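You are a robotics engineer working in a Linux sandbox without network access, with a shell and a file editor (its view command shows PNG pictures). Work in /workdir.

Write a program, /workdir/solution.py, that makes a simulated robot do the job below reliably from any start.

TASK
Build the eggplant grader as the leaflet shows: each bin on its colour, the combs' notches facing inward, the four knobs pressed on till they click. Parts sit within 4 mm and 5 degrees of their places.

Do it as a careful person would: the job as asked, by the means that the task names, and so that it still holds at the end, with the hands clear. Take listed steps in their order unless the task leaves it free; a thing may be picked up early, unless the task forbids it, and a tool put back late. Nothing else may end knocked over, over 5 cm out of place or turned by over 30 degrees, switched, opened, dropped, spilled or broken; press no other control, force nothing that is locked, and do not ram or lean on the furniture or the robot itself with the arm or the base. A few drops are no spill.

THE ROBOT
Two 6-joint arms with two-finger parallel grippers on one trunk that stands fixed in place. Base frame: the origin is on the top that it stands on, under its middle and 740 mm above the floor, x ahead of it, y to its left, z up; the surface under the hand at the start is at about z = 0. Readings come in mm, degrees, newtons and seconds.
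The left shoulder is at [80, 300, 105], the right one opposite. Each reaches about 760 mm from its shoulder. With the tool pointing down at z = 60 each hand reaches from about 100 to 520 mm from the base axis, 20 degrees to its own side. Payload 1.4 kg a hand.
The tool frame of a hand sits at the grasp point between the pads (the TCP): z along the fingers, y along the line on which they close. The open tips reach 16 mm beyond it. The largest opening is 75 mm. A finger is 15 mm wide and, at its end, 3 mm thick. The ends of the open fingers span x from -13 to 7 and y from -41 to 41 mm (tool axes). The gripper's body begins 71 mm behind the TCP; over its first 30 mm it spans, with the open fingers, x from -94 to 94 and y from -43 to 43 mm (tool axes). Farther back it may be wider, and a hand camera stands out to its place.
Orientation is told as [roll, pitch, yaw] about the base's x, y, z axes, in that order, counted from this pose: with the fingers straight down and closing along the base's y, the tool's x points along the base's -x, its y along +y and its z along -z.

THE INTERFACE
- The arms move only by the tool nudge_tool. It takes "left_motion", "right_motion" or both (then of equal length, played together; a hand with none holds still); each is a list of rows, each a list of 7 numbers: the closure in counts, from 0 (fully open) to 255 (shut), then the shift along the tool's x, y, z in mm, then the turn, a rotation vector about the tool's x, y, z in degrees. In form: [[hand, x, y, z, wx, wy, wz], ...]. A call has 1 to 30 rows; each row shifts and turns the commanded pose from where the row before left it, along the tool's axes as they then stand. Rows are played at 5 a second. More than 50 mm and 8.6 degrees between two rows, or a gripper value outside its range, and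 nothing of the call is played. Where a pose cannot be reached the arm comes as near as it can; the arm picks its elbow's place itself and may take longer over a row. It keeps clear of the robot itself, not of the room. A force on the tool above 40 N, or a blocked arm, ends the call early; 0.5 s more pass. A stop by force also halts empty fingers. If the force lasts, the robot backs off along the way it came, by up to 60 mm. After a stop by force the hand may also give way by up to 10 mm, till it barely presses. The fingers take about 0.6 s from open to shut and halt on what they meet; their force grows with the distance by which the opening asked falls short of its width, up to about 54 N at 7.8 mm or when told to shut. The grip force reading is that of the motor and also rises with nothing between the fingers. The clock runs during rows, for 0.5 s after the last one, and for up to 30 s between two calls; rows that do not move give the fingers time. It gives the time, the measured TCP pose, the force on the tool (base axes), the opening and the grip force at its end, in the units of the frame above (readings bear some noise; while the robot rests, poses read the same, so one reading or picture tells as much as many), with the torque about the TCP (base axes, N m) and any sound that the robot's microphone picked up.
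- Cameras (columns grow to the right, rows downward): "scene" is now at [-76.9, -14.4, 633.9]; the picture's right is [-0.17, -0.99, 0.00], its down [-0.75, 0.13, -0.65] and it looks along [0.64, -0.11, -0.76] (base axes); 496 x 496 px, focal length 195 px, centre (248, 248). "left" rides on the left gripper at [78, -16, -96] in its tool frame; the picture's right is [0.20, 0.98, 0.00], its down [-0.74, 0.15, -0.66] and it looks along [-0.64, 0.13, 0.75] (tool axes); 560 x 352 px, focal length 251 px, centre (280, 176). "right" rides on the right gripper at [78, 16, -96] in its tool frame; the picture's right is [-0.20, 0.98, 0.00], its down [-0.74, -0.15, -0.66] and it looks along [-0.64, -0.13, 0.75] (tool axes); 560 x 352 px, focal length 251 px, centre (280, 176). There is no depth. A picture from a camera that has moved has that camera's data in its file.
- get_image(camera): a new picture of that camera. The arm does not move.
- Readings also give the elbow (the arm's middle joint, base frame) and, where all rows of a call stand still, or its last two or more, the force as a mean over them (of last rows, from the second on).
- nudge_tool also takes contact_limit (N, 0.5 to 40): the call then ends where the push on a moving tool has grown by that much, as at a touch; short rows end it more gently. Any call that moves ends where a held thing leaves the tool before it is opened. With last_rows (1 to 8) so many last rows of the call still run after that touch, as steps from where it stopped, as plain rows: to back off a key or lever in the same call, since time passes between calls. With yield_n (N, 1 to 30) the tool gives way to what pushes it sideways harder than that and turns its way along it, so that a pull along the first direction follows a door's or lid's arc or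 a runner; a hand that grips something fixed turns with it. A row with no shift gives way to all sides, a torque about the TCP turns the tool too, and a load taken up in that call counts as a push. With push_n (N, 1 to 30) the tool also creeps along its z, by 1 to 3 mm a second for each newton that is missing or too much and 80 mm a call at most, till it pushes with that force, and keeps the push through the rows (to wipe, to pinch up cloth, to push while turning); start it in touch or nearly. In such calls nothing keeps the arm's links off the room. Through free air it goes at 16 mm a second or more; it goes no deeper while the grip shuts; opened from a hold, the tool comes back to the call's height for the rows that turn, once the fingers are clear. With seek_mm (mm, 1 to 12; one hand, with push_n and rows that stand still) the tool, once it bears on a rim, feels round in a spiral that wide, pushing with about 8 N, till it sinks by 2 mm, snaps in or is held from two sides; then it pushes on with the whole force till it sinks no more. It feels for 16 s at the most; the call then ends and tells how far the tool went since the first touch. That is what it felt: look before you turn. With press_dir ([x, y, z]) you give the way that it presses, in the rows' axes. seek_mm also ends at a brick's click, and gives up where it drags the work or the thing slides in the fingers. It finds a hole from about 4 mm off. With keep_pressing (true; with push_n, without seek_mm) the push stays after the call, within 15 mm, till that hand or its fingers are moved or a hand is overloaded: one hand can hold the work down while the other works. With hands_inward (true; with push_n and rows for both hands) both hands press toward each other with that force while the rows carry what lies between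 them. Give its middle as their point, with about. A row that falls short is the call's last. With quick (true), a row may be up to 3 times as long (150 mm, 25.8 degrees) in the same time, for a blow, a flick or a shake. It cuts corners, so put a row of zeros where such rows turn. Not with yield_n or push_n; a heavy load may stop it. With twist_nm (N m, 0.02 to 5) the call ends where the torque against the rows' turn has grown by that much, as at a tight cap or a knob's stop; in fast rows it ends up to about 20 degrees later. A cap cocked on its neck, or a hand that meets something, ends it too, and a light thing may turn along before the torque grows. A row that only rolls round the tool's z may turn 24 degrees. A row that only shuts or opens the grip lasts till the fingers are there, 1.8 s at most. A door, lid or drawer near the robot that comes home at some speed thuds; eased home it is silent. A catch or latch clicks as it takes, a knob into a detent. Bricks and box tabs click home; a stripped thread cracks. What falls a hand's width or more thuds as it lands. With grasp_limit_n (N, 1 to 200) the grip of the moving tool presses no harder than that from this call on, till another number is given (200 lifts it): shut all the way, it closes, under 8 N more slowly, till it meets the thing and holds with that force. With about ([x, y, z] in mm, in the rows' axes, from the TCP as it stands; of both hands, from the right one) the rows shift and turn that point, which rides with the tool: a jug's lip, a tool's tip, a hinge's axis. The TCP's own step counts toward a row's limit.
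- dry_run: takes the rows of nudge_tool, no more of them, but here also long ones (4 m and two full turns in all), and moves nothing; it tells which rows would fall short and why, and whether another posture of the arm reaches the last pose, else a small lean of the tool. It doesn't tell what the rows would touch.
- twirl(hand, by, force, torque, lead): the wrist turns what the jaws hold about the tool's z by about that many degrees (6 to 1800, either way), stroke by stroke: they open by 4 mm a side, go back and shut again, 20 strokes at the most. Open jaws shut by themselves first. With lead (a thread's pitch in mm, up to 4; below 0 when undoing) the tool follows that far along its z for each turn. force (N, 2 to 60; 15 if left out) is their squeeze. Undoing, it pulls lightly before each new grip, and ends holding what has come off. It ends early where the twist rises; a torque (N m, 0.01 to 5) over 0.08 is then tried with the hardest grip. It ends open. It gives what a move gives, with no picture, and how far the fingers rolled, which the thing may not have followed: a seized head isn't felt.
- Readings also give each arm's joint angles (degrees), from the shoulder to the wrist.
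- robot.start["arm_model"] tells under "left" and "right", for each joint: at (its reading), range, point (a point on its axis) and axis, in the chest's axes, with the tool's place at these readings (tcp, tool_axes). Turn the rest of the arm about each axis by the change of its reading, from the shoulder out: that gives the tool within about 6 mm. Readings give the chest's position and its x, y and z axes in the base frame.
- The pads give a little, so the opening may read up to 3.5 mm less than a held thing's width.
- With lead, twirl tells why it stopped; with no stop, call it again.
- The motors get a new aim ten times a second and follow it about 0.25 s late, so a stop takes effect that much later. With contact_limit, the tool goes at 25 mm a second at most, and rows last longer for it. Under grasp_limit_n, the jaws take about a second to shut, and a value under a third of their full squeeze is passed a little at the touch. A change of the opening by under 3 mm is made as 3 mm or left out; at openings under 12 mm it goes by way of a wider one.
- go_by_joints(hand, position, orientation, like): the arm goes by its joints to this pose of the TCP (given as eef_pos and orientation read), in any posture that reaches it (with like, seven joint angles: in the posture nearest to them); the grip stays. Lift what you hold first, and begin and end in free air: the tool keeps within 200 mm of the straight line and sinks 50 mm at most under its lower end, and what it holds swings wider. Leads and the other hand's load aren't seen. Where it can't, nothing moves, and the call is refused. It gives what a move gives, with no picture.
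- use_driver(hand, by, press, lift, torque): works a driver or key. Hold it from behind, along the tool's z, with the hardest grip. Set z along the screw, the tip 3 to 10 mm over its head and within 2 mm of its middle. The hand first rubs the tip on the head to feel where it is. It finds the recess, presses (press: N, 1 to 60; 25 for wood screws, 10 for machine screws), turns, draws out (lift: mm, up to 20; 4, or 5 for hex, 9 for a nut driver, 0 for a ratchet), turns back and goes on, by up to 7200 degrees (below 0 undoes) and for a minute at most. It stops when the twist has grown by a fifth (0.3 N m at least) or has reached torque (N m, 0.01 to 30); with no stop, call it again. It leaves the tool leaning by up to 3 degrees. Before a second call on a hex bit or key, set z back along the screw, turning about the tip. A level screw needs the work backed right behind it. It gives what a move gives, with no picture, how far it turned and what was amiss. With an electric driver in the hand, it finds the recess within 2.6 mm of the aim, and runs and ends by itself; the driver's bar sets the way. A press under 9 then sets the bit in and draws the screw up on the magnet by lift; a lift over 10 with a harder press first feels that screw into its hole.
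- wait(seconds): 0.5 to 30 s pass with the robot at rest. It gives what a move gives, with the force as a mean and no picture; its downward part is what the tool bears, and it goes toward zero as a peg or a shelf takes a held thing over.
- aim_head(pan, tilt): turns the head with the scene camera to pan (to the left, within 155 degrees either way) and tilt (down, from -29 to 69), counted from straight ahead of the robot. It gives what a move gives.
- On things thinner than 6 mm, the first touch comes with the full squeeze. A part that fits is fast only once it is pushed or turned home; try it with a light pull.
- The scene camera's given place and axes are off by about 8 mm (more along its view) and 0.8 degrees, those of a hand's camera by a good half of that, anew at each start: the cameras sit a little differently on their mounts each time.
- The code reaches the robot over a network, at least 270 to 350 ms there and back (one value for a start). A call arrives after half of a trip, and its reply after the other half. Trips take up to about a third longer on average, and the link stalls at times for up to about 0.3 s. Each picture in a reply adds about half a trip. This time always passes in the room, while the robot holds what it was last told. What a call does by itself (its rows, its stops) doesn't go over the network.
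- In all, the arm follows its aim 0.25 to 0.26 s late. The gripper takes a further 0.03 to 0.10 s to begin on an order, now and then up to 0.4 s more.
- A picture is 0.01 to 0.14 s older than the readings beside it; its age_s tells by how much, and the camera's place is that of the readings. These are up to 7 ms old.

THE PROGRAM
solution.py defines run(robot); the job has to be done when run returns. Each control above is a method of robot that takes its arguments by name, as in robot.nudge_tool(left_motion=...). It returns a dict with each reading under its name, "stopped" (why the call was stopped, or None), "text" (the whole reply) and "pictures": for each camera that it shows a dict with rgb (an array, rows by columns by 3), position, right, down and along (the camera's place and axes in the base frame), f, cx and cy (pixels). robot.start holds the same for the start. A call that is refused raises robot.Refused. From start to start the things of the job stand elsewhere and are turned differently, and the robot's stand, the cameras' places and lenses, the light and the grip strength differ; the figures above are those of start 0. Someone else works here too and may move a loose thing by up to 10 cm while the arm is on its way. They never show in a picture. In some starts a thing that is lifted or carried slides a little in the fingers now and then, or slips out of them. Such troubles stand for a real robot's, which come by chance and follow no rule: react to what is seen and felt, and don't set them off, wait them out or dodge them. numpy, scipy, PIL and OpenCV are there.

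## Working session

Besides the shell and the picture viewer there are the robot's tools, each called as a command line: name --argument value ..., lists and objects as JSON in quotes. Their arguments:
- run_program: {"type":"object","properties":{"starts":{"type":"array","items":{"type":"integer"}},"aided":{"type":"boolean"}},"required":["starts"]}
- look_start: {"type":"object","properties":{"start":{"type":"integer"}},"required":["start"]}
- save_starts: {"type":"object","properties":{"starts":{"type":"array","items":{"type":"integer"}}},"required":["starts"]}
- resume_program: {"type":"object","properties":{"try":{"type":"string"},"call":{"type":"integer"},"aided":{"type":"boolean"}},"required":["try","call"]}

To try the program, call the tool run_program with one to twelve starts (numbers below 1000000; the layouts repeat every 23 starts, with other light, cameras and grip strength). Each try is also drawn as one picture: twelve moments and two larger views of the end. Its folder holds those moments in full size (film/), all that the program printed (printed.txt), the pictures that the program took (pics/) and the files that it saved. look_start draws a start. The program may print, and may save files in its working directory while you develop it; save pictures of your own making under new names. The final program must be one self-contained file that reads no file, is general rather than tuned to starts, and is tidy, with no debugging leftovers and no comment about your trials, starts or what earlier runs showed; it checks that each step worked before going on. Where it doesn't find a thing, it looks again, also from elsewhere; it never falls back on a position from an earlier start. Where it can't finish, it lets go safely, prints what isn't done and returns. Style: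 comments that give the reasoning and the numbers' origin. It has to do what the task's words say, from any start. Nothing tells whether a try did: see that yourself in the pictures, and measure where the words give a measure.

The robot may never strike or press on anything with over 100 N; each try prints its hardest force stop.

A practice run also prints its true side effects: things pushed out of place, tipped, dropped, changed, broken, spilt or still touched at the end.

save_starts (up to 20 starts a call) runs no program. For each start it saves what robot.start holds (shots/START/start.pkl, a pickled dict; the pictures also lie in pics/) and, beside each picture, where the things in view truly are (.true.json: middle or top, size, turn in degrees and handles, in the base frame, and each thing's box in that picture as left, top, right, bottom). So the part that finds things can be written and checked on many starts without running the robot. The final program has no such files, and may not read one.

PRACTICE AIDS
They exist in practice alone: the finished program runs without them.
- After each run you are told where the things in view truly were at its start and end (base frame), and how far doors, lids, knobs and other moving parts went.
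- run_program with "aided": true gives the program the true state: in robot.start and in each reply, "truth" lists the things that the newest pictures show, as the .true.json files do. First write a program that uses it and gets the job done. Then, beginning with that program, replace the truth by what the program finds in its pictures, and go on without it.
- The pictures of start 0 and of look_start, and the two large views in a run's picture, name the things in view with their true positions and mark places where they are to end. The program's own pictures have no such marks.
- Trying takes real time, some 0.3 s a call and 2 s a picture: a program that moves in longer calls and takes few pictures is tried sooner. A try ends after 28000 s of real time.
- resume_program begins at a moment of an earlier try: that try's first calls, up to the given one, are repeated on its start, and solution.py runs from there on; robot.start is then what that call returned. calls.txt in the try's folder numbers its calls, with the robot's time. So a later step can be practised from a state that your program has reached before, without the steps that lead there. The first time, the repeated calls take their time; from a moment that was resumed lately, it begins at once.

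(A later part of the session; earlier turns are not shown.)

```bash
cd /workdir && cat dev/p50*.py
```

```text
# ---------------------------------------------------------------------------
# An arm: where its tool truly is, and how to get it somewhere
# ---------------------------------------------------------------------------

# The true joint angles differ from the read ones (degrees; from pictures of a known board) by
JOINT_OFFSET = [2.0, 2.0, 2.0, 3.0, 2.5, 3.0]        # a fixed amount,
SAG = np.array([0, 0.06, 0.16, 0.15, 0.4, 0.4])      # this much for each N m of weight,
DRIFT = np.array([0.15, 0.15, 0.2, 0.25, 0.2, 0.25])  # a rest that changes with the posture,
PLAY = np.array([0.12, 0.03, 0.03, 0.04, 0.06, 0.08])  # and backlash, anew after each move.
LINK_MASSES = (1.4, 1.0, 0.5, 0.9)                   # kg: upper arm, forearm, wrist, hand
FRICTION_LAG = [0.2, 0.35, 0.35, 0.4, 0.3, 0.3]      # degrees that a joint trails its command
MOST_LEAD = np.array([0.5, 0.6, 0.7, 1.0, 0.8, 1.0])  # degrees that may be learnt on top of that
STIFFNESS = np.radians([80, 80, 80, 10, 10, 10])     # N m a degree, from pressing on the table
PUSH_STEP = 2.5                                      # N a row: the joints keep pace with each other
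SLIP = np.array([1, 0.1, 1, 0.2, 1, 0.2])            # a held thing slides along the pads (tool axes)
PIVOT = np.array([0.2, 0.05, 0.2, 0.2, 1.5, 0.2])    # but a light touch only turns it between them


class Mishap(Exception):
    """A step did not go as planned."""


def weight_moments(hand, q):
    """Moment of the arm's own weight about each joint (N m)."""
    T, points, axes = chain(hand, q)
    centres = [points[1:3].mean(0), points[2:4].mean(0), points[3], apply(T, (-44, 0, -110))]
    moments = np.zeros(6)
    for centre, mass, last in zip(centres, LINK_MASSES, (1, 2, 3, 5)):
        about = np.cross(centre - points, -9.81e-3 * mass * UP)
        moments[:last + 1] += (about * axes).sum(1)[:last + 1]
    return moments


class Arm:
    """Joint angles are the true ones unless they are called read."""

    def __init__(self, robot, belief, hand, on_reply):
        self.robot, self.belief, self.name, self.on_reply = robot, belief, hand, on_reply
        self.picture = Picture(robot.start["pictures"][hand])
        self.command = read_pose(robot.start, hand)
        self.command_known = False
        self.given_mount = inv(self.command) @ self.picture.camera
        self.read = read_joints(robot.start, hand)
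        self.closure = 0
        self.held, self.held_width = None, 0.0
        self.offset = belief.add(JOINT_OFFSET)
        self.sag = belief.add(0.6 * SAG + 0.03)
        self.foot = belief.add([4, 4, 5, 0.8, 0.8, 0])
        self.drift = belief.add(DRIFT)
        self.play = belief.add(PLAY)
        self.tool = belief.add([0.7, 0.7, 1.5, 0.15, 0.15, 0.15])
        self.mount = belief.add([3, 3, 6, 0.5, 0.5, 0.5])        # as the interface tells
        self.lead = np.zeros(6)                                  # what the command needs on top
        self.lag = np.array(FRICTION_LAG)
        self.lift = self.lifting = 0.0                           # upward force of the fingers: wanted, commanded
        self.note(robot.start)

    # --- where it is

    def note(self, reading):
        self._note_pose(read_pose(reading, self.name), read_joints(reading, self.name))
        self.width = reading[self.name + "_width"]
        self.force = np.array(reading[self.name + "_wrist_force"], float)

    def note_picture(self, picture):
        self.picture = picture
        self._note_pose(picture.camera @ inv(self.given_mount), self.read)

    def _note_pose(self, T, otherwise):
        read = ik(self.name, T)                                  # finer than the angles' own reading
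        if np.isnan(read).any():
            read = otherwise
        moved = np.abs(read - self.read).max()
        if moved > 0.2:
            self.belief.fade(self.drift, np.exp(-(moved / 40) ** 1.5), DRIFT)
            self.belief.fade(self.play, np.exp(-moved), PLAY)
            if self.held:
                self.held.loosen(SLIP * min(0.08 + 0.02 * moved, 0.6))
        self.read, self.moments = read, weight_moments(self.name, read)

    def error(self, x, moments):
        return x[self.offset] + x[self.drift] + x[self.play] + (SAG + x[self.sag]) * moments

    def joints(self, x=None):
        return self.read + self.error(self.belief.x if x is None else x, self.moments)

    def flange(self, x=None):
        return twist((self.belief.x if x is None else x)[self.tool])

    def root(self, x=None):
        axis = pose(ARM_AXIS[self.name])
        return axis @ twist((self.belief.x if x is None else x)[self.foot]) @ inv(axis)

    def pose(self, x=None):
        return self.root(x) @ fk(self.name, self.joints(x)) @ self.flange(x)

    def chain(self, q):
        """As chain(), with all that is known about this arm."""
        root, (T, points, axes) = self.root(), chain(self.name, q)
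        return root @ T @ self.flange(), apply(root, points), axes @ root[:3, :3].T

    def lens(self, x=None):
        """The camera in the tool's axes."""
        return self.given_mount @ twist((self.belief.x if x is None else x)[self.mount])

    def camera(self, x=None):
        return self.pose(x) @ self.lens(x)

    def used(self):
        return np.r_[self.offset, self.sag, self.foot, self.drift, self.play, self.tool, self.mount]

    def shake(self, share=1.0):
        self.belief.loosen(self.drift, share * DRIFT)

    def solve(self, T):
        return ik(self.name, inv(self.root()) @ T @ inv(self.flange()))

    def gripping(self):
        return self.width > self.held_width / 2

    def opening(self):
        return round(4 * float(self.width)) / 4

    @contextmanager
    def imagined_at(self, q):
        """For as long as this lasts, believe that the joints are at q."""
        read, self.read = self.read, self.read + q - self.joints()
        try:
            yield
        finally:
            self.read = read

    def balls(self):
        """Balls that cover the arm as it stands, in the base frame: links first, fingers last."""
        hand = hand_balls(self.name, self.opening())
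        return np.r_[link_balls(*self.chain(self.joints())[1:]),
                     np.c_[apply(self.pose(), hand[:, :3]), hand[:, 3]]]

    # --- moving

    def _send(self, rows, **options):
        """Play rows; false if they were cut short, when the command is where the tool stopped."""
        for first in range(0, len(rows), 30):
            reply = self.robot.nudge_tool(**{self.name + "_motion": rows[first:first + 30]}, **options)
            self.on_reply(reply)
            cut_short = reply["stopped"] or "out of reach" in reply["text"]
            if cut_short:
                self.command, self.command_known = read_pose(reply, self.name), False
            if self.held and not self.gripping():
                raise Mishap(f"the {self.held.name} slipped out")
            if cut_short:
                return False
        return True

    def _row(self, step=np.eye(4)):
        return [self.closure] + untwist(step).tolist()

    def _giving(self, q):
        """Degrees by which the joints give under the force of the fingers."""
        T, points, axes = chain(self.name, q)
        return (np.cross(apply(T, PINCH * UP) - points, self.lifting * UP) * axes).sum(1) / 1000 / STIFFNESS

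    def _follow(self, path, **options):
        """Lead the joints along a path, ahead of it by what friction and load hold them back."""
        rows, before = [], self.joints()
        for q in path:
            read = q - self.error(self.belief.x, weight_moments(self.name, q))
            way = np.tanh((q - before) / 0.1)
            before = np.clip(before, q - 0.5, q + 0.5)
            self.lifting += np.clip(self.lift - self.lifting, -PUSH_STEP, PUSH_STEP)
            start, self.command = self.command, fk(self.name, read + self.lead + self.lag * way + self._giving(q))
            shift, angle = gap(start, self.command)
            count = int(max(shift / 45, angle / 8)) + 1          # a row may have 50 mm and 8.6 degrees
            poses = [blend(start, self.command, k / count) for k in range(count + 1)]
            rows += [self._row(inv(a) @ b) for a, b in zip(poses, poses[1:])]
        return self._send(rows + [self._row()] * 2, **options), read - self.read, way

    def _learn(self, short, way):
        """Free joints need under a degree.  If they seem to need more, the command is not what it is taken for:
        steps add up their rounding, and the robot cuts small ones short near its body without a word."""
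        self.command_known &= np.abs(short).max() < 1.5 and (np.abs(self.lead + 0.45 * short) < MOST_LEAD).all()
        short = np.clip(short, -1, 1)
        self.lead = np.clip(self.lead + 0.45 * short, -MOST_LEAD, MOST_LEAD)
        self.lag = np.clip(self.lag + 0.1 * short * way, 0.1, 0.5)

    def _fix_command(self):
        """Rows are steps from the command, so it has to be known; go_by_joints sets it outright."""
        T = fk(self.name, self.read + self._giving(self.read))
        angles = Rotation.from_matrix(T[:3, :3] @ DOWN).as_euler("xyz", degrees=True)
        with suppress(self.robot.Refused):
            self.on_reply(self.robot.go_by_joints(hand=self.name, position=T[:3, 3].tolist(), orientation=angles.tolist()))
            self.command, self.command_known, self.lead = T, True, np.zeros(6)

    def run_through(self, corners):
        """Go along straight lines in joint space, through free air.  False if it does not get there."""
        if not self.command_known:
            self._fix_command()
        path, start = [], self.joints()
        for end in corners:
            # Gently off and gently to rest, so that the arm doesn't cut corners or shake its load
            count = int(np.ceil(1.4 * max(sweep(self.name, start, end) / 36, np.abs(end - start).max() / 7)))
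            shares = 0.5 - 0.5 * np.cos(np.pi * np.arange(1, count + 2) / (count + 1))
            path += [start + s * (end - start) for s in shares]
            start = end
        done, short, way = self._follow(path)
        if done:
            self._learn(short, way)
        return done and np.abs(short).max() < 2

    def go(self, T, step=10.0, free=True, **options):
        """Take the tool straight to T, by step mm a row.  Unless free, it may be held back."""
        start = self.pose()
        shift, angle = gap(start, T)
        count = int(max(shift / step, angle * 4 / step, abs(self.lift - self.lifting) / PUSH_STEP)) + 1
        path = self.solve(np.array([blend(start, T, k / count) for k in range(1, count + 1)]))
        if joint_room(path).min() < -3:
            return False
        done, short, way = self._follow(path, **options)
        if done and free:
            self._learn(short, way)
        return done

    def settle(self, T, within, tries=4):
        """Go to T, and again while friction leaves the tool farther off than within.  Gives how far (mm)."""
        for _ in range(tries):
            done = self.go(T)
            shift, angle = gap(self.pose(), T)
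            if not done or max(shift, 1.5 * angle) < within:
                break
        return shift

    def open_to(self, opening):
        closure = int(round(255 * (1 - opening / FULL_OPENING)))
        if closure != self.closure:
            self.closure = closure
            self._send([self._row()] * 3)


def sweep(hand, a, b):
    """About how far the tool, or what it holds, goes between two sets of joint angles (mm)."""
    T = fk(hand, np.linspace(a, b, 6))
    return sum(shift + 1.5 * angle for shift, angle in map(gap, T, T[1:]))
```

```bash
cd /workdir && cat dev/p60*.py
```

```text
# ---------------------------------------------------------------------------
# The world: looking at things and finding them
# ---------------------------------------------------------------------------

TABLE_AREA = ((0, 760), (-720, 580))       # where things are searched for
FARTHEST = 650.0                           # from an arm's axis: beyond that no hand gets down to the table
FOUND_SCORE = 0.42                         # of a search; a plain view scores 0.7 and more
GOOD_SHARE = 0.55                          # of a thing's edges; a plain view shows 0.7 and more
CLOSE_VIEW = 0.6                           # pixels a mm
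ASTRAY = spread(3, 3, 3, 2)                # how far off its seat a part lies that has caught on the rim


class World:
    def __init__(self, robot):
        self.robot = robot
        self.belief = Belief()
        self.head = Head(self.belief, robot.start)
        self.arms = [Arm(robot, self.belief, hand, self.note) for hand in HANDS]
        self.things = []
        self.at_work = []                  # the things that the step under way depends on
        self.decoys = []                   # (name, place) of what looked like a thing but was not
        self.clicks = 0                    # how many have been heard
        self.stand = stand_shape()
        self.random = np.random.default_rng(0)

    def add(self, *args, **options):
        self.things.append(Thing(self.belief, *args, **options))
        return self.things[-1]

    def note(self, reply):
        self.clicks += bool(re.search("heard.*(snap|click)", reply["text"]))
        for arm in self.arms:
            arm.note(reply)

    def other(self, arm):
        return self.arms[arm is self.arms[0]]

    def known(self):
        return [thing for thing in self.things if thing.found()]

    def family(self, thing):
        return [thing] + [t for child in self.things if child.parent is thing for t in self.family(child)]

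    def save(self):
        return self.belief.x.copy(), self.belief.P.copy(), [(t.parent, t.anchor, t.viewpoints) for t in self.things]

    def restore(self, saved):
        self.belief.x, self.belief.P = saved[0].copy(), saved[1].copy()
        for thing, state in zip(self.things, saved[2]):
            thing.parent, thing.anchor, thing.viewpoints = state

    # --- what a camera should see

    def _owners(self):
        return self.known() + self.arms

    def _shapes(self):
        return [t.shape for t in self.known()] + [gripper_shape(arm.opening()) for arm in self.arms] + [self.stand]

    def _poses(self):
        return np.array([owner.pose() for owner in self._owners()] + [np.eye(4)])

    def _blinds(self, eye):
        """The balls of the arms (up to the hands' bodies) that hide things from a camera, in its axes."""
        balls = np.concatenate([arm.balls()[:LINK_BALLS + 7 * (arm is not eye)] for arm in self.arms])
        balls[:, :3] = apply(inv(eye.camera()), balls[:, :3])
        return balls[np.linalg.norm(balls[:, :3], axis=1) > balls[:, 3] + 10]

    def numbers(self, things):
        owners = self._owners()
        return [owners.index(t) for t in things]

    def outline(self, eye, things):
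        return Outline(eye.picture, list(zip(self._shapes(), inv(eye.camera()) @ self._poses())),
                       self.numbers(things), self._blinds(eye))

    def magnification(self, eye, T):
        """Pixels a mm for a thing at T."""
        return eye.picture.f / np.linalg.norm(eye.camera()[:3, 3] - T[:3, 3])

    def _viewpoint(self, eye, thing):
        return (inv(thing.pose()) @ eye.camera())[:3, 3]

    def _novelty(self, eye, thing):
        """Pictures from the same side err alike, so each further one is worth less."""
        here = self._viewpoint(eye, thing)
        return 1 / (1 + sum(np.linalg.norm(here - there) < 25 for there in thing.viewpoints[-12:])) ** 0.8

    # --- measuring

    def snap(self, eye):
        eye.note_picture(Picture(self.robot.get_image(camera=eye.name)["pictures"][eye.name]))

    def measure(self, eye, things, blur=12.0, guess=None):
        """Fit things to the eye's picture and believe it.  Gives support(things), as of a Fit.

        guess(place, size) may tell where the fit begins; place(w) is the first thing's pose in the camera.
        """
        belief, wanted, poses = self.belief, self.numbers(things), self._poses()
        moving = list(things) + [eye] * (eye in self.arms)

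        def place(x):
            poses[self.numbers(moving)] = [owner.pose(x) for owner in moving]
            return inv(eye.camera(x)) @ poses

        before = place(belief.x)
        D = belief.directions(lambda x: np.concatenate([difference(*pair) for pair in
                                                        zip(place(x)[wanted], before[wanted])]), uses(eye, *things))
        w = guess(lambda v: place(belief.x + D @ v)[wanted[0]], D.shape[1]) if guess else np.zeros(D.shape[1])
        worth = np.zeros(len(poses))
        worth[wanted] = [1.0 if thing is eye else self._novelty(eye, thing) for thing in things]
        fit = Fit(eye.picture, self._shapes(), worth, self._blinds(eye), lambda v: place(belief.x + D @ v), w, blur)
        belief.take(D, fit.w, fit.cov)
        return lambda some=things: fit.support(self.numbers(some))

    def best_of(self, attempts, least, enough=0.85):
        """Make attempts, each from the present belief, and keep the one that gives the most.

        Gives that much.  If it is no more than least, the belief stays as it was.
        """
        saved = best = self.save()
        most = 0.0
        for attempt in attempts:
            value = attempt()
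            if value > max(most, least):
                best = self.save()
            most = max(most, value)
            self.restore(saved)
            if most > enough:
                break
        self.restore(best)
        return most

    def sight_fingers(self, arm):
        """Learn from the fingers in a picture how the hand's camera sits on its mount."""
        def attempt():
            return self.measure(arm, [arm], 8.0, lambda _, size: 0.9 * self.random.normal(size=size))()[1]

        self.snap(arm)
        return self.best_of([attempt] * 8, GOOD_SHARE) > GOOD_SHARE

    def align(self, eye, thing):
        """Measure a thing that may lie far from where the picture should show it.  Gives its share."""
        def attempt():
            count, share = self.measure(eye, family, 6.0, lambda place, size: best_guess(
                eye.picture, self._marks(thing), place, size, self.random))()
            return share * (count >= 10)

        family = self.family(thing)
        return self.best_of([attempt] * 3, GOOD_SHARE, 0.7)

    def look(self, eye):
        self.snap(eye)
        self.study(eye)

    def study(self, eye):
        """Learn from the eye's picture about all things in it, and notice those that have moved."""
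        known = self.known()
        if not known:
            return
        counts = np.bincount(self.outline(eye, known).body, minlength=len(known))
        for thing in known:
            thing.seen = False
        things = [t for t, count in zip(known, counts) if count >= 10]
        if not things:
            return
        saved = self.save()
        support = self.measure(eye, things)
        if support()[1] < GOOD_SHARE:              # perhaps it is the camera that is elsewhere
            first = self.save()
            self.restore(saved)
            eye.shake(4)
            shaken, second = self.save(), self.measure(eye, things)
            if second()[1] > support()[1] + 0.1:
                support, saved = second, shaken
            else:
                self.restore(first)
        shares = {t: support([t]) for t in things}
        doubtful = [t for t in things if shares[t][1] < GOOD_SHARE]
        if doubtful:
            self.restore(saved)
            if len(doubtful) < len(things):
                self.measure(eye, [t for t in things if t not in doubtful])
        for thing in things:
            count, share = shares[thing]
            close = self.magnification(eye, thing.pose()) > CLOSE_VIEW
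            if thing in doubtful and thing in self.at_work and count >= 10 and close:
                share = self._look_closer(eye, thing)
            thing.seen = share > 0.45 and count >= 10
            thing.missed = share < 0.3 and count >= 20 and close or thing.missed and not thing.seen
            if thing.seen:
                thing.viewpoints.append(self._viewpoint(eye, thing))

    def _look_closer(self, eye, thing):
        """Try whether a thing has slipped or been moved.  Gives the share of its edges found."""
        def loosened(what, unsure):
            what.loosen(unsure)
            return self.measure(eye, self.family(what))()[1] - 0.12

        def searched():
            return self.find(eye, root, reach=150) - 0.15

        root = thing.root()
        attempts = [lambda: self.measure(eye, [thing])()[1]]
        if thing.parent:
            attempts.append(lambda: loosened(thing, 5 * SLIP if thing.parent in self.arms else spread(4, 3, 2, 2)))
        if not root.parent:
            attempts += [lambda: loosened(root, spread(5, 0, 0, 3)), searched]
        return self.best_of(attempts, 0.4, GOOD_SHARE)

    # --- searching

    def _marks(self, thing):
        """The marks of a thing and of what lies on it, in its axes."""
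        marks = [(paint, heights, *np.array(pair, float)) for paint, heights, *pair in thing.shape.marks]
        return marks + [(paint, heights, *apply(child.relative(), pair)) for child in self.things
                        if child.parent is thing for paint, heights, *pair in self._marks(child)]

    def _hidden(self, eye, family):
        """Gives hidden(paint, height): the pixels where other things may hide or mimic such a mark."""
        picture, to_camera = eye.picture, inv(eye.camera())
        robot = np.zeros((picture.height, picture.width), np.uint8)
        for ball in self._blinds(eye):
            if ball[2] > ball[3] / 2:
                cv2.fillConvexPoly(robot, picture.silhouette(ball[:3] + ball[3] * BALL_CORNERS), 1)
        owners = self.known() + [None] * 3
        solids = [(owner, paint, apply(T, corners))
                  for owner, shape, T in zip(owners, self._shapes(), self._poses()) if owner not in family
                  for corners, paint in zip(shape.corners, shape.paints)]

        def hidden(paint, height):
            mask = robot.copy()
            for owner, other, corners in solids:
                if owner is None or TONE[other] == TONE[PAINT[paint]] or corners[:, 2].max() > height + 15:
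                    seen = apply(to_camera, corners)
                    if seen[:, 2].max() > 10:
                        cv2.fillConvexPoly(mask, picture.silhouette(seen), 1)
            return cv2.dilate(mask, np.ones((5, 5), np.uint8)) > 0

        return hidden

    def candidates(self, eye, thing, reach=None):
        """Search the eye's picture for a thing on the table, with what lies on it: [(score, pose)]."""
        height = -thing.shape.low[2]
        marks = [(paint, heights, on + height * UP, beside + height * UP) for paint, heights, on, beside in self._marks(thing)]
        area = [(c - reach, c + reach) for c in thing.pose()[:2, 3]] if reach else TABLE_AREA
        peaks = search(eye.picture, eye.camera(), marks, self._hidden(eye, self.family(thing)), area,
                       thing.grain, thing.period)

        def doubt(x, y):
            return 0.2 * sum(name == thing.name and np.hypot(x - at[0], y - at[1]) < 40 for name, at in self.decoys)

        return [(score - doubt(x, y), flat(x, y, yaw, height)) for score, x, y, yaw in peaks
                if min(np.hypot(x - axis[0], y - axis[1]) for axis in ARM_AXIS.values()) < FARTHEST]

    def find(self, eye, thing, reach=None, least=0.5):
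        """Search for a thing, and believe the best place.  Gives the share of its edges there, or 0.

        A place is rated by the mean of that share and the search's score, which has to exceed least.
        """
        def attempt(score, T):
            thing.put(None, T, spread(15, 0.1, 0.05, 6))
            blur = max(2.0, 1.5 * thing.grain * self.magnification(eye, T))
            count, share = self.measure(eye, self.family(thing), blur)()
            rating = (score + share) / 2 * (count >= 8 and share > 0.5)
            shares[rating] = share
            return rating

        shares = {}
        peaks = [peak for peak in self.candidates(eye, thing, reach) if peak[0] > max(FOUND_SCORE, 2 * least - 0.9)]
        rating = self.best_of([partial(attempt, *peak) for peak in peaks], least, 0.8)
        if rating <= least:
            return 0.0
        thing.seen, thing.missed = True, False
        return shares[rating]

    def verify(self, eye, thing):
        """Whether the eye's picture shows a thing well and whole enough to be sure of it, at or near its place."""
        family = self.family(thing)
        ends = apply(inv(eye.camera()) @ thing.pose(), thing.shape.hull()[::2])
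        if self.magnification(eye, thing.pose()) < CLOSE_VIEW or eye.picture.inside(eye.picture.project(ends)).mean() < 0.5:
            return False

        def as_believed():
            count, share = self.measure(eye, family)()
            return share * (count >= 10)

        attempts = [as_believed, lambda: self.find(eye, thing, reach=80) - 0.03]
        return self.best_of(attempts, thing.proof, max(thing.proof, 0.75)) > thing.proof

    def verdict(self, eye, part, seat):
        """What the eye's picture tells of a part that is believed in its seat: 1 for, -1 against, 0 too little.

        It is against if the part's edges are not there, or fit clearly better outside the seat.
        """
        def loose(guess):
            part.loosen(ASTRAY)
            return self.measure(eye, [part], 5.0 if guess else 12.0, guess)()[1]

        def anywhere(_, size):
            return 0.8 * self.random.normal(size=size)

        if self.magnification(eye, part.pose()) < CLOSE_VIEW or len(self.outline(eye, [part]).body) < 45:
            return 0
        saved = self.save()
        seated = self.measure(eye, [part], 4.0)()[1]
        self.restore(saved)
        best = self.best_of([partial(loose, guess) for guess in (None, anywhere, anywhere)], seated + 0.12)
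        fits = seat.holds(part.pose())
        self.restore(saved)
        return -1 if not fits or max(seated, best) < 0.35 else int(max(seated, best) > GOOD_SHARE)
```

```bash
cd /workdir && cat dev/p65*.py dev/p70*.py
```

```text
# ---------------------------------------------------------------------------
# How the parts may be held, and where they belong
# ---------------------------------------------------------------------------

BACK_OFF = 45.0              # a hand comes and goes this far along its fingers
LEANS = np.arange(-52.5, 53, 7.5)
HALF_TURN = flat(0, 0, 180)


def backed(T, distance=BACK_OFF):
    return T @ pose((0, 0, -distance))


def raised(T, height):
    return T + height * (pose(UP) - np.eye(4))


def placed(T, balls):
    """Centres (..., n, 3) of balls that ride with the poses T (..., 4, 4)."""
    return balls[:, :3] @ np.swapaxes(T[..., :3, :3], -1, -2) + T[..., None, :3, 3]


class Grips:
    """The tool poses, in a part's axes, at which it can be pinched, each with a cost."""

    def __init__(self, shape, pinches, width, wide, weight, alike=(np.eye(4), HALF_TURN)):
        """pinches: (point, direction of closing, cost); wide: the opening to come with;
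        weight: in N, as the arm feels it; alike: the turns that leave the part looking the same."""
        self.width, self.wide, self.weight, self.alike = width, wide, weight, np.array(alike)
        self.loose = max(width + 8, 13.0)         # smaller openings are reached by way of a wider one
        poses, costs = [], []
        for point, across, cost in pinches:
            for y in (across, -across):
                for lean in LEANS:
                    z = rot(y, lean) @ unit(y * y[2] - UP)
                    poses.append(pose(point - PINCH * z, np.c_[np.cross(y, z), y, z]))
                    costs.append(cost + (lean / 45) ** 2)
        poses, room = np.array(poses), np.inf
        for hand in HANDS:
            balls = hand_balls(hand, wide)
            for back in (0, 15, 30):
                far = shape.distance(placed(backed(poses, back), balls), balls[:, 3] + 12)
                room = np.minimum(room, (far - 1.15 * balls[:, 3]).min(1))
        self.poses = poses[room > 2.5]
        self.costs = (costs + ramp(room, 6, 2.5))[room > 2.5]
        corners = shape.hull()
        edges = [dotted([a, b], 10) for a in corners for b in corners if (b > a).sum() == 1 and (b >= a).all()]
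        self.outline = np.unique(np.concatenate(edges), axis=0)


def bin_grips(shape):
    """By a wall, which slopes by 2 degrees: the gap between two bins is too narrow for a finger."""
    pinches = []
    for k in (-1, 1):
        pinches += [(np.array([k * 26.35, y, 30]), rot("y", 2 * k)[:, 0], abs(y) / 40) for y in (-30, -15, 0, 15, 30)]
        pinches += [(np.array([x, k * 73.8, 30]), rot("x", -2.4 * k)[:, 1], 2.0) for x in (-10, 0, 10)]
    return Grips(shape, pinches, 3.0, 24.0, 0.5)


def comb_grips(shape, colour):
    """Below the pockets; the farther from the middle, the more its weight twists it in the fingers."""
    pinches = [(np.array([0, y, COMB_TOP[colour] - 21]), np.eye(3)[0], (y / 28) ** 2) for y in range(-50, 51, 10)]
    return Grips(shape, pinches, 16.0, 34.0, COMB_TOP[colour] / 44, [np.eye(4)])


def rod_grips(shape):
    """Near the middle; with the very tips only if it lies on the table."""
    pinches = [(np.array([0.0, y, 0]), rot("y", roll)[:, 0], (y / 25) ** 2 + (roll / 45) ** 2)
               for y in (-30, -15, 0, 15, 30) for roll in range(-40, 41, 10)]
    pinches += [(np.array([0.0, y, z]), np.eye(3)[0], (y / 25) ** 2 + z) for y in (-15, 0, 15) for z in (3.5, 5)]
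    return Grips(shape, pinches, 2 * ROD_RADIUS, 22.0, 0.6,
                 [pose(R=rot("z", end) @ rot("y", roll)) for end in (0, 180) for roll in range(-80, 81, 10)])


def keeper_grips(shape):
    pinches = [(np.array([0, y, z]), np.eye(3)[0], (y / 40) ** 2 + (z - 8.5) / 4)
               for y in range(-60, 61, 15) for z in (8.5, 10, 11.5)]
    return Grips(shape, pinches, 16.0, 34.0, 0.4)


def knob_grips(shape):
    pinches = [(z * UP, rot("z", yaw)[:, 0], (z - 9) / 4) for yaw in range(0, 180, 15) for z in (9, 10.5, 12)]
    return Grips(shape, pinches, 2 * KNOB_RADIUS, 36.0, 0.0, [flat(0, 0, yaw) for yaw in range(0, 360, 15)])


# The part's ends (across, along, up; from their places) before and after one of them goes in,
# and how far off (across, along) that end may be for it.
Stage = namedtuple("Stage", "hover sunk window")


class Seat:
    """Where a part belongs: a pose in its parent's axes."""

    TOLERANCE, TILT = 3.3, 3.5   # the task's 4 mm and 5 degrees, less what the pictures may be off

    def __init__(self, parts, parent, T, depth, ends, window=(1.0, 1.0), slide=0.0, lift=None, clicks=False):
        """parts: those that may go here; depth: how far a part sinks after it can first touch;
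        ends: [(point of the part, what takes it)]; slide: how far short of its stop the first end may go in;
        lift: height at which it is in the open; clicks: whether it has to be pressed home."""
        self.parts, self.part = parts, None
        self.drop = 0.0              # how far over its resting place a part is let go
        self.parent, self.T, self.depth, self.ends, self.clicks = parent, T, depth, ends, clicks
        self.window, self.slide, self.lift = np.array(window), slide, lift or depth + 20
        self.roomy = min(window) > 2 and not slide

    def points(self):
        return np.array([point for point, _ in self.ends], float)

    def takers(self):
        return list(dict.fromkeys(taker for _, taker in self.ends if taker))

    def relative(self):
        return self.T

    def pose(self):
        return self.parent.pose() @ self.relative() if self.parent else self.relative()

    def _axes(self):
        """Level axes: across, along (from the first end to the last) and up."""
        along = unit(self.pose()[:3, 1] * [1, 1, 0]) * (-1 if self.ends[0][0][1] > 0 else 1)
        return np.c_[np.cross(along, UP), along, UP]

    def miss(self, T):
        """How far from their places the ends are with the part at T."""
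        return (apply(T, self.points()) - apply(self.pose(), self.points())) @ self._axes()

    def missed_by(self, miss):
        """The part's pose at which its ends are that far from their places."""
        T = self.pose()
        ends = apply(T, self.points())
        to = ends + miss @ self._axes().T
        R = turn(np.degrees(np.cross(unit(ends[-1] - ends[0]), unit(to[-1] - to[0])))) @ T[:3, :3]
        return pose(to[0] - R @ self.points()[0], R)

    def stages(self):
        """A long part goes in one end first, so that only one thing at a time has to be hit.

        Where it can, that end enters short of its stop and then slides up against it, which frees
        the other end lengthwise; the sides then guide it down like the blades of scissors.
        """
        def at(slide, heights, lowest):
            return np.array([(0, slide, max(self.depth + height, lowest)) for height in heights[:len(self.ends)]])

        if self.roomy:
            return [Stage(at(0, (2, 2), 0.5), at(0, (-5, -5), 0.5), self.window)]
        first = Stage(at(self.slide, (2, 11), 0.5), at(self.slide, (-6, 3), -0.5), self.window)
        if self.slide:
            beyond = -0.8 * self.slide             # the soft wrist makes a newton or less of this
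            return [first, Stage(at(beyond, (-6.5, 3), 0.5), at(beyond, (-11, -9), -0.5), self.window)]
        return [first, Stage(at(0, (-7, 2), 0.5), at(0, (-12, -6), -0.5), self.window)][:len(self.ends)]

    def holds(self, T):
        """Whether a part at T is in it: on a rim it would be higher by the whole depth, or tilted."""
        miss = min((self.miss(T @ turned) for turned in (np.eye(4), HALF_TURN)), key=np.linalg.norm)
        return (np.hypot(*miss[:, :2].T).max() < self.TOLERANCE and np.abs(miss[:, 2]).max() < max(0.6 * self.depth, 3.0)
                and T[:3, 2] @ self.pose()[:3, 2] > np.cos(np.radians(self.TILT)))

    def ends_in(self, T):
        """How many of the ends, from the first on, have gone in with the part at T."""
        return int(np.cumprod(self.miss(T)[:, 2] < max(self.depth - 2.4, 3.0)).sum())


class RodSeat(Seat):
    """Between a pocket of the tall comb and the one across from it, wherever the combs stand."""

    TOLERANCE, TILT = 6.5, 180   # half a pocket: once in, a rod has less play than pictures of it have scatter

    def __init__(self, rods, base, combs, number):
        # A rod is round, so it finds its pocket from some millimetres off.
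        ends = [((0, -ROD_HALF, 0), combs[0]), ((0, ROD_HALF, 0), combs[1])]
        super().__init__(rods, base, None, POCKET_DEPTH, ends, (3.0, 4.0), 4.5)
        self.pockets = [(comb, (POCKET_BACK, k * POCKETS[comb.colour][number], COMB_TOP[comb.colour] - POCKET_DEPTH + ROD_RADIUS))
                        for comb, k in zip(combs, (1, -1))]

    def relative(self):
        a, b = (apply(comb.relative(), pocket) for comb, pocket in self.pockets)
        along = unit(b - a)
        across = unit(np.cross(along, UP))
        return pose((a + b) / 2, np.c_[across, along, np.cross(across, along)])


class Hunt:
    """Where an opening may truly be, given the spots at which a part has failed to go in."""

    SPOTS = np.mgrid[-3:3.1:0.25, -3:3.1:0.25].reshape(2, -1).T

    def __init__(self, window):
        self.window = window
        self.odds = (1 + (self.SPOTS ** 2).sum(1)) ** -2.5      # pictures place it within a millimetre, mostly

    def _hits(self, landings):
        return np.exp(-0.7 * cdist(landings / self.window, self.SPOTS / self.window) ** 3)

    def aim(self):
        return self.SPOTS[(self._hits(self.SPOTS) @ self.odds).argmax()]

    def failed(self, landing):
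        self.odds = self.odds * (1 - 0.9 * self._hits(landing[None])[0])


# ---------------------------------------------------------------------------
# Planning: keeping clear, routes, views and grasps
# ---------------------------------------------------------------------------

FREE_AREA = ((-330, 640), (-570, 480))     # clear of the walls; so is the table around things that lie beyond
TRAVEL_GAP = 15.0                          # mm: more than a moving arm strays from its path
REST = np.array([0.0, -33.0, 104.0, 63.0, 90.0, 0.0])      # the hand drawn in, 260 mm up
JOINT_WEIGHT = np.array([7.0, 7.0, 6.0, 3.5, 3.5, 2.0])    # about the mm that a degree moves the hand

Move = namedtuple("Move", "cost arm grasp alike seat")


class Planner:
    def __init__(self, world):
        self.world, self.random = world, world.random

    def clearance(self, arm, q, opening=None, ignore=(), floor=0.0, others=None):
        """For joint angles (n, 6): the least distance from the arm and its load to anything, up to 30 mm.

        others: the balls of the other arm, if not as it stands.
        """
        world, q = self.world, np.reshape(q, (-1, 6))
        if len(q) > 200:
            return np.concatenate([self.clearance(arm, part, opening, ignore, floor, others)
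                                   for part in np.array_split(q, len(q) // 200 + 1)])
        hand = hand_balls(arm.name, opening or arm.opening())
        if arm.held and arm.held not in ignore:
            load = apply(arm.held.relative(), arm.held.grips.outline)
            hand = np.r_[hand, np.c_[load, np.zeros(len(load))]]
        T, points, axes = arm.chain(q)
        links, in_hand = link_balls(points, axes), placed(T, hand)
        centres = np.concatenate([links[:, 2:, :3], in_hand], 1)
        radii = np.r_[link_balls(*chain(arm.name, REST)[1:])[2:, 3] + 8, hand[:, 3] + 4 * (hand[:, 3] > 0)]
        bodies = [(t.shape, t.pose()) for t in world.known() if t.parent is not arm and t not in ignore]
        hulls = [apply(T, shape.hull()) for shape, T in bodies]
        area = np.array(FREE_AREA, float).T
        for t in world.known():
            if t.confirmed and not t.parent and t.name != "leaflet":
                corners = apply(t.pose(), t.shape.hull())[:, :2]
                area = np.array([np.minimum(area[0], corners.min(0) - 65), np.maximum(area[1], corners.max(0) + 65)])
        inside = np.minimum(centres[..., :2] - area[0], area[1] - centres[..., :2]).min(-1)
        above = centres[..., 2] - floor * (np.arange(len(radii)) > 2)      # the upper arm cannot rise
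        room = np.minimum(np.minimum(above, inside) - radii, 30.0)
        for (shape, T), hull in zip(bodies, hulls):
            low, high = hull.min(0), hull.max(0)
            near = np.nonzero(centres[..., 2] - radii < high[2] + 30)
            some, reach = centres[near], radii[near[1]] + 30
            rows = ((some[:, :2] > low[:2] - reach[:, None]) & (some[:, :2] < high[:2] + reach[:, None])).all(1)
            near, reach = (near[0][rows], near[1][rows]), reach[rows]
            room[near] = np.minimum(room[near], shape.distance(apply(inv(T), some[rows]), reach) - reach + 30)
        own = np.linalg.norm(in_hand[:, ::3, None] - links[:, None, :6, :3], axis=3) - hand[::3, 3, None] - links[:, None, :6, 3]
        body = np.minimum(own.min((1, 2), initial=99) - 5, (world.stand.distance(centres, radii + 55) - radii).min(1))
        # The robot keeps clear of itself by a coarser model, which begins to refuse poses some 20 mm out.
        body = np.maximum(body - 20, np.minimum(body, 2 + body / 10))
        others = world.other(arm).balls() if others is None else others
        others = others[(others[:, 3] > 0) | (np.arange(len(others)) % 4 == 0)]
        rows = (radii > 0) | (np.arange(len(radii)) % 4 == 0)
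        apart = cdist(centres[:, rows].reshape(-1, 3), others[:, :3]) - others[:, 3]
        apart = apart.min(1).reshape(len(q), rows.sum()) - radii[rows]
        return np.min([room.min(1), body, apart.min(1) - 10], 0)

    # --- routes

    def route(self, arm, goal, floor):
        """Corners of a path in joint space that keeps clear, or None.  It may begin and end in a tight spot."""
        start = arm.joints()
        ends = fk(arm.name, [start, goal])[:, :3, 3]
        tight = self.clearance(arm, [start, goal], floor=floor)
        if self.clearance(arm, goal, floor=-10) < 0:
            return None

        def free(q):
            far = cdist(fk(arm.name, q)[:, :3, 3], ends)
            return self.clearance(arm, q, floor=floor) >= np.minimum(TRAVEL_GAP, (tight - 2 + 0.2 * far).min(1))

        def passable(a, b):
            q = np.linspace(a, b, int(sweep(arm.name, a, b) / 9) + 3)
            return free(q[2::5]).all() and free(q).all()

        if passable(start, goal):
            return [goal]
        for count, width in ((60, 1.0), (250, 2.0)):
            nodes = start + self.random.uniform(-0.4, 1.4, (count, 1)).clip(0, 1) * (goal - start)
            nodes[:, 1:4] += self.random.uniform(0, 0.9, (count, 1)) * (REST - nodes)[:, 1:4]
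            nodes += width * self.random.normal(size=(count, 6)) * [4, 4, 4, 6, 6, 8]
            nodes = nodes[joint_room(nodes) > 2]
            nodes = np.r_[[start, goal], nodes[self.clearance(arm, nodes, floor=floor) > TRAVEL_GAP + 5]]
            lengths = cdist(nodes * JOINT_WEIGHT, nodes * JOINT_WEIGHT) + 60
            lengths[0, 1] = lengths[1, 0] = np.inf
            checked = set()
            for _ in range(count):                 # only the edges of the shortest path so far are checked
                before, path = dijkstra(lengths, indices=0, return_predecessors=True)[1], [1]
                while before[path[0]] >= 0:
                    path.insert(0, before[path[0]])
                if len(path) == 1:
                    break
                for a, b in zip(path, path[1:]):
                    if (a, b) not in checked and not passable(nodes[a], nodes[b]):
                        lengths[a, b] = lengths[b, a] = np.inf
                        break
                    checked.add((a, b))
                else:
                    return list(nodes[path[1:]])
        return None

    def way_out(self, arm, T, least):
        """The tool pose straight above T, by least or more, from which the arm can best travel."""
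        heights = least + np.arange(0, 90, 10.0)
        q = arm.solve(np.array([raised(T, height) for height in heights]))
        count = max(int(np.cumprod(joint_room(q) > 1).sum()), 1)
        room = self.clearance(arm, np.nan_to_num(q[:count]))
        return raised(T, heights[np.argmax(np.minimum(room, TRAVEL_GAP + 3) - 0.02 * heights[:count])])

    # --- views

    def _clear_ones(self, arm, q, **options):
        q = q[(joint_room(q) > 4) & (np.abs(q[:, 0]) < 100)]
        return q[self.clearance(arm, q, **options) >= TRAVEL_GAP + 5] if len(q) else q

    def views(self, arm, target, distances, unlike=(), **options):
        """Joint angles, in the clear, at which the target lies in the picture's free half, beyond the fingers.

        unlike: places of cameras from which these have to be well apart, as seen from the target.
        """
        count, picture = 5000, arm.picture
        pixels = self.random.uniform([picture.centre[0] - 110, 50], [picture.centre[0] + 110, 130], (count, 2))
        cameras = np.tile(np.eye(4), (count, 1, 1))
        cameras[:, :3, :3] = Rotation.from_quat(self.random.normal(size=(count, 4))).as_matrix()
        sight = np.einsum("nij,nj->ni", cameras[:, :3, :3], unit(picture.rays(pixels)))
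        cameras[:, :3, 3] = target - sight * self.random.uniform(*distances, (count, 1))
        new = (sight @ unit(target - np.reshape(unlike, (-1, 3))).T < np.cos(np.radians(32))).all(1)
        return self._clear_ones(arm, arm.solve(cameras[new & (sight[:, 2] < -0.1)] @ inv(arm.lens())), **options)

    def blur(self, eye, thing, ends):
        """For each (point, other thing): how unsure a picture leaves the point's place on the other (3 x 3)."""
        world = self.world
        outline = world.outline(eye, [thing] + list({other for _, other in ends if other}))
        known = np.diag(spread(4, 4, 3, 3) ** -2)
        well_inside = eye.picture.inside(outline.pixels, 25)      # the view will not be just as planned

        def unsure(what, frame):
            rows = (outline.body == world.numbers([what])[0]) & well_inside
            return np.linalg.inv(outline.information(rows, frame) + known)[:3, :3]

        frames = [inv(eye.camera()) @ pose(apply(thing.pose(), point)) for point, _ in ends]
        return np.array([unsure(thing, frame) + (unsure(other, frame) if other else 0)
                         for frame, (_, other) in zip(frames, ends)])

    def best_views(self, arm, targets, distances, thing, ends, besides=None, **options):
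        """Views of these targets; first those that add most to what the camera besides shows of the ends."""
        given = np.linalg.inv(self.blur(besides, thing, ends)) if besides else 0

        def rated(q):
            with arm.imagined_at(q):
                unsure = np.linalg.inv(np.linalg.inv(self.blur(arm, thing, ends)) + given)
            way = np.linalg.norm((q - arm.joints()) * JOINT_WEIGHT)
            return np.einsum("nii,i->", unsure, [1, 1, 0.4]) * (1 + way / 1500), tuple(q)

        views = np.concatenate([self.views(arm, target, distances, **options) for target in targets])
        best = sorted(map(rated, self.random.permutation(views)[:50 if besides else 30]))
        for width in (5.0, 3.0) if besides and best else ():
            near = np.repeat([q for _, q in best[:3]], 20, axis=0) + self.random.normal(0, width, (20 * len(best[:3]), 6))
            best = sorted(best + list(map(rated, self.random.permutation(self._clear_ones(arm, near, **options))[:18])))
        return [np.array(q) for _, q in best]

    # --- grasps

    def _strain(self, arm, tools, lift):
        """A cost for working at these tool poses, by the nearness of joint stops; infinite if out of reach."""
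        room = np.min([joint_room(arm.solve(T)) for T in (tools, backed(tools), raised(tools, lift))], 0)
        return np.where(room > 3, 2 * ramp(room, 18, 3) ** 2, np.inf)

    def _crowding(self, arm, tools, part, opening):
        """A cost for the nearness of other things to the hand, at these poses and on the way there."""
        q = arm.solve(np.array([backed(tools, back) for back in (0, 20, BACK_OFF)]))
        with self.world.other(arm).imagined_at(REST):
            others = self.world.other(arm).balls()[:3]
        room = self.clearance(arm, q, opening, [part], floor=-8, others=others).reshape(3, -1).min(0)
        balls = hand_balls(arm.name, opening)
        lowest = (placed(tools, balls)[..., 2] - 1.2 * balls[:, 3]).min(1)
        return np.where((room > 2) & (lowest > 0.5), 2 * ramp(room, 9, 2), np.inf)

    def _costs(self, arm, part, T, seat):
        """Costs [alike, grasp] of taking a part from T to a seat, the things around left aside."""
        grips = part.grips
        there = seat.pose() @ grips.alike[:, None] @ grips.poses
        # A rod that was taken from one side and is put down from the other has its fingers askew.
        askew = (there[..., 2, 1] / 0.6) ** 2 + np.where(there[..., 2, 2] > -0.5, np.inf, 0)
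        return grips.costs + self._strain(arm, T @ grips.poses, 35) + self._strain(arm, there, seat.lift) + askew

    def ease(self, part, T, seat):
        return min(self._costs(arm, part, T, seat).min() for arm in self.world.arms)

    def direct(self, part, T, seat, banned=()):
        """The cheapest Move that takes a part from T to a seat in one grasp, or None."""
        grips, moves = part.grips, []
        for arm in self.world.arms:
            costs = self._costs(arm, part, T, seat)
            for other, grasp in banned:
                if other is arm:
                    costs += 3 * np.exp(-np.linalg.norm(grips.poses[:, :3, :3] - grasp[:3, :3], axis=(1, 2)) ** 2 / 0.2)
            usable = np.argsort(costs.min(0))[:min(np.isfinite(costs.min(0)).sum(), 250)]
            if not len(usable):
                continue
            costs = costs[:, usable] + self._crowding(arm, T @ grips.poses[usable], part, grips.wide)
            best = np.argsort(costs, axis=None)[:min(np.isfinite(costs).sum(), 250)]
            if not len(best):
                continue
            alike, grasp = np.unravel_index(best, costs.shape)
            there = seat.pose() @ grips.alike[alike] @ grips.poses[usable[grasp]]
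            total = costs[alike, grasp] + self._crowding(arm, there, part, grips.loose)
            k = total.argmin()
            if np.isfinite(total[k]):
                moves.append(Move(total[k], arm, grips.poses[usable[grasp[k]]], grips.alike[alike[k]], seat))
        return min(moves, key=lambda move: move.cost, default=None)

    def free_spots(self, part, count=400):
        """Seats for a part on the table, with room around."""
        world, height = self.world, -part.shape.low[2]
        spots = np.array([flat(*v, height) for v in self.random.uniform([110, -480, 0], [540, 380, 360], (count, 3))])
        points = placed(spots, part.grips.outline)
        room = np.min([shape.distance(apply(inv(T), points), 40).min(1) for shape, T in
                       [(t.shape, t.pose()) for t in world.known() if t is not part] + [(world.stand, np.eye(4))]], 0)
        room = np.minimum(room, (np.array(FREE_AREA)[:, 1] - 30 - points[..., :2]).min((1, 2)))
        return [Seat([part], None, T, 0.0, [((0, 0, 0), None)], (12.0, 12.0))
                for T in spots[(room > 25) & (points[..., 0].min(1) > 40)]]

    def put_down_spot(self, arm):
        """The nearest good Seat on the table for what the arm holds, or None."""
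        part, spots = arm.held, self.free_spots(arm.held, 1500)
        balls = hand_balls(arm.name, part.grips.loose)
        for spot in spots:                 # the fingers may reach below it
            spot.drop = max(1.5 - placed(spot.T @ inv(part.relative()), balls)[:, 2].min(), 0)
            spot.T = raised(spot.T, spot.drop)
        tools = np.reshape([spot.T for spot in spots], (-1, 4, 4)) @ inv(part.relative())
        costs = self._strain(arm, tools, 35) + np.linalg.norm(tools[:, :3, 3] - arm.pose()[:3, 3], axis=1) / 200
        return next((spots[k] for k in np.argsort(costs)[:30] if np.isfinite(costs[k])
                     and np.isfinite(self._crowding(arm, tools[[k]], part, part.grips.loose))), None)

    def move(self, part, seat, banned=()):
        """The next Move toward a seat: there, or to a spot on the table from which it can be taken anew."""
        T = part.pose()
        best = self.direct(part, T, seat, banned)
        if best and best.cost < 6:
            return best

        def promise(spot):
            return self.ease(part, T, spot) + self.ease(part, spot.pose(), seat)

        spots = self.free_spots(part, 3000 if len(part.grips.alike) < 3 else 100)
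        for hope, k in sorted((promise(spot), k) for k, spot in enumerate(spots))[:12]:
            if best and hope + 4 > best.cost:
                break
            first, second = self.direct(part, T, spots[k], banned), self.direct(part, spots[k].pose(), seat)
            if first and second and (not best or first.cost + second.cost + 4 < best.cost):
                best = first._replace(cost=first.cost + second.cost + 4)
        return best
```

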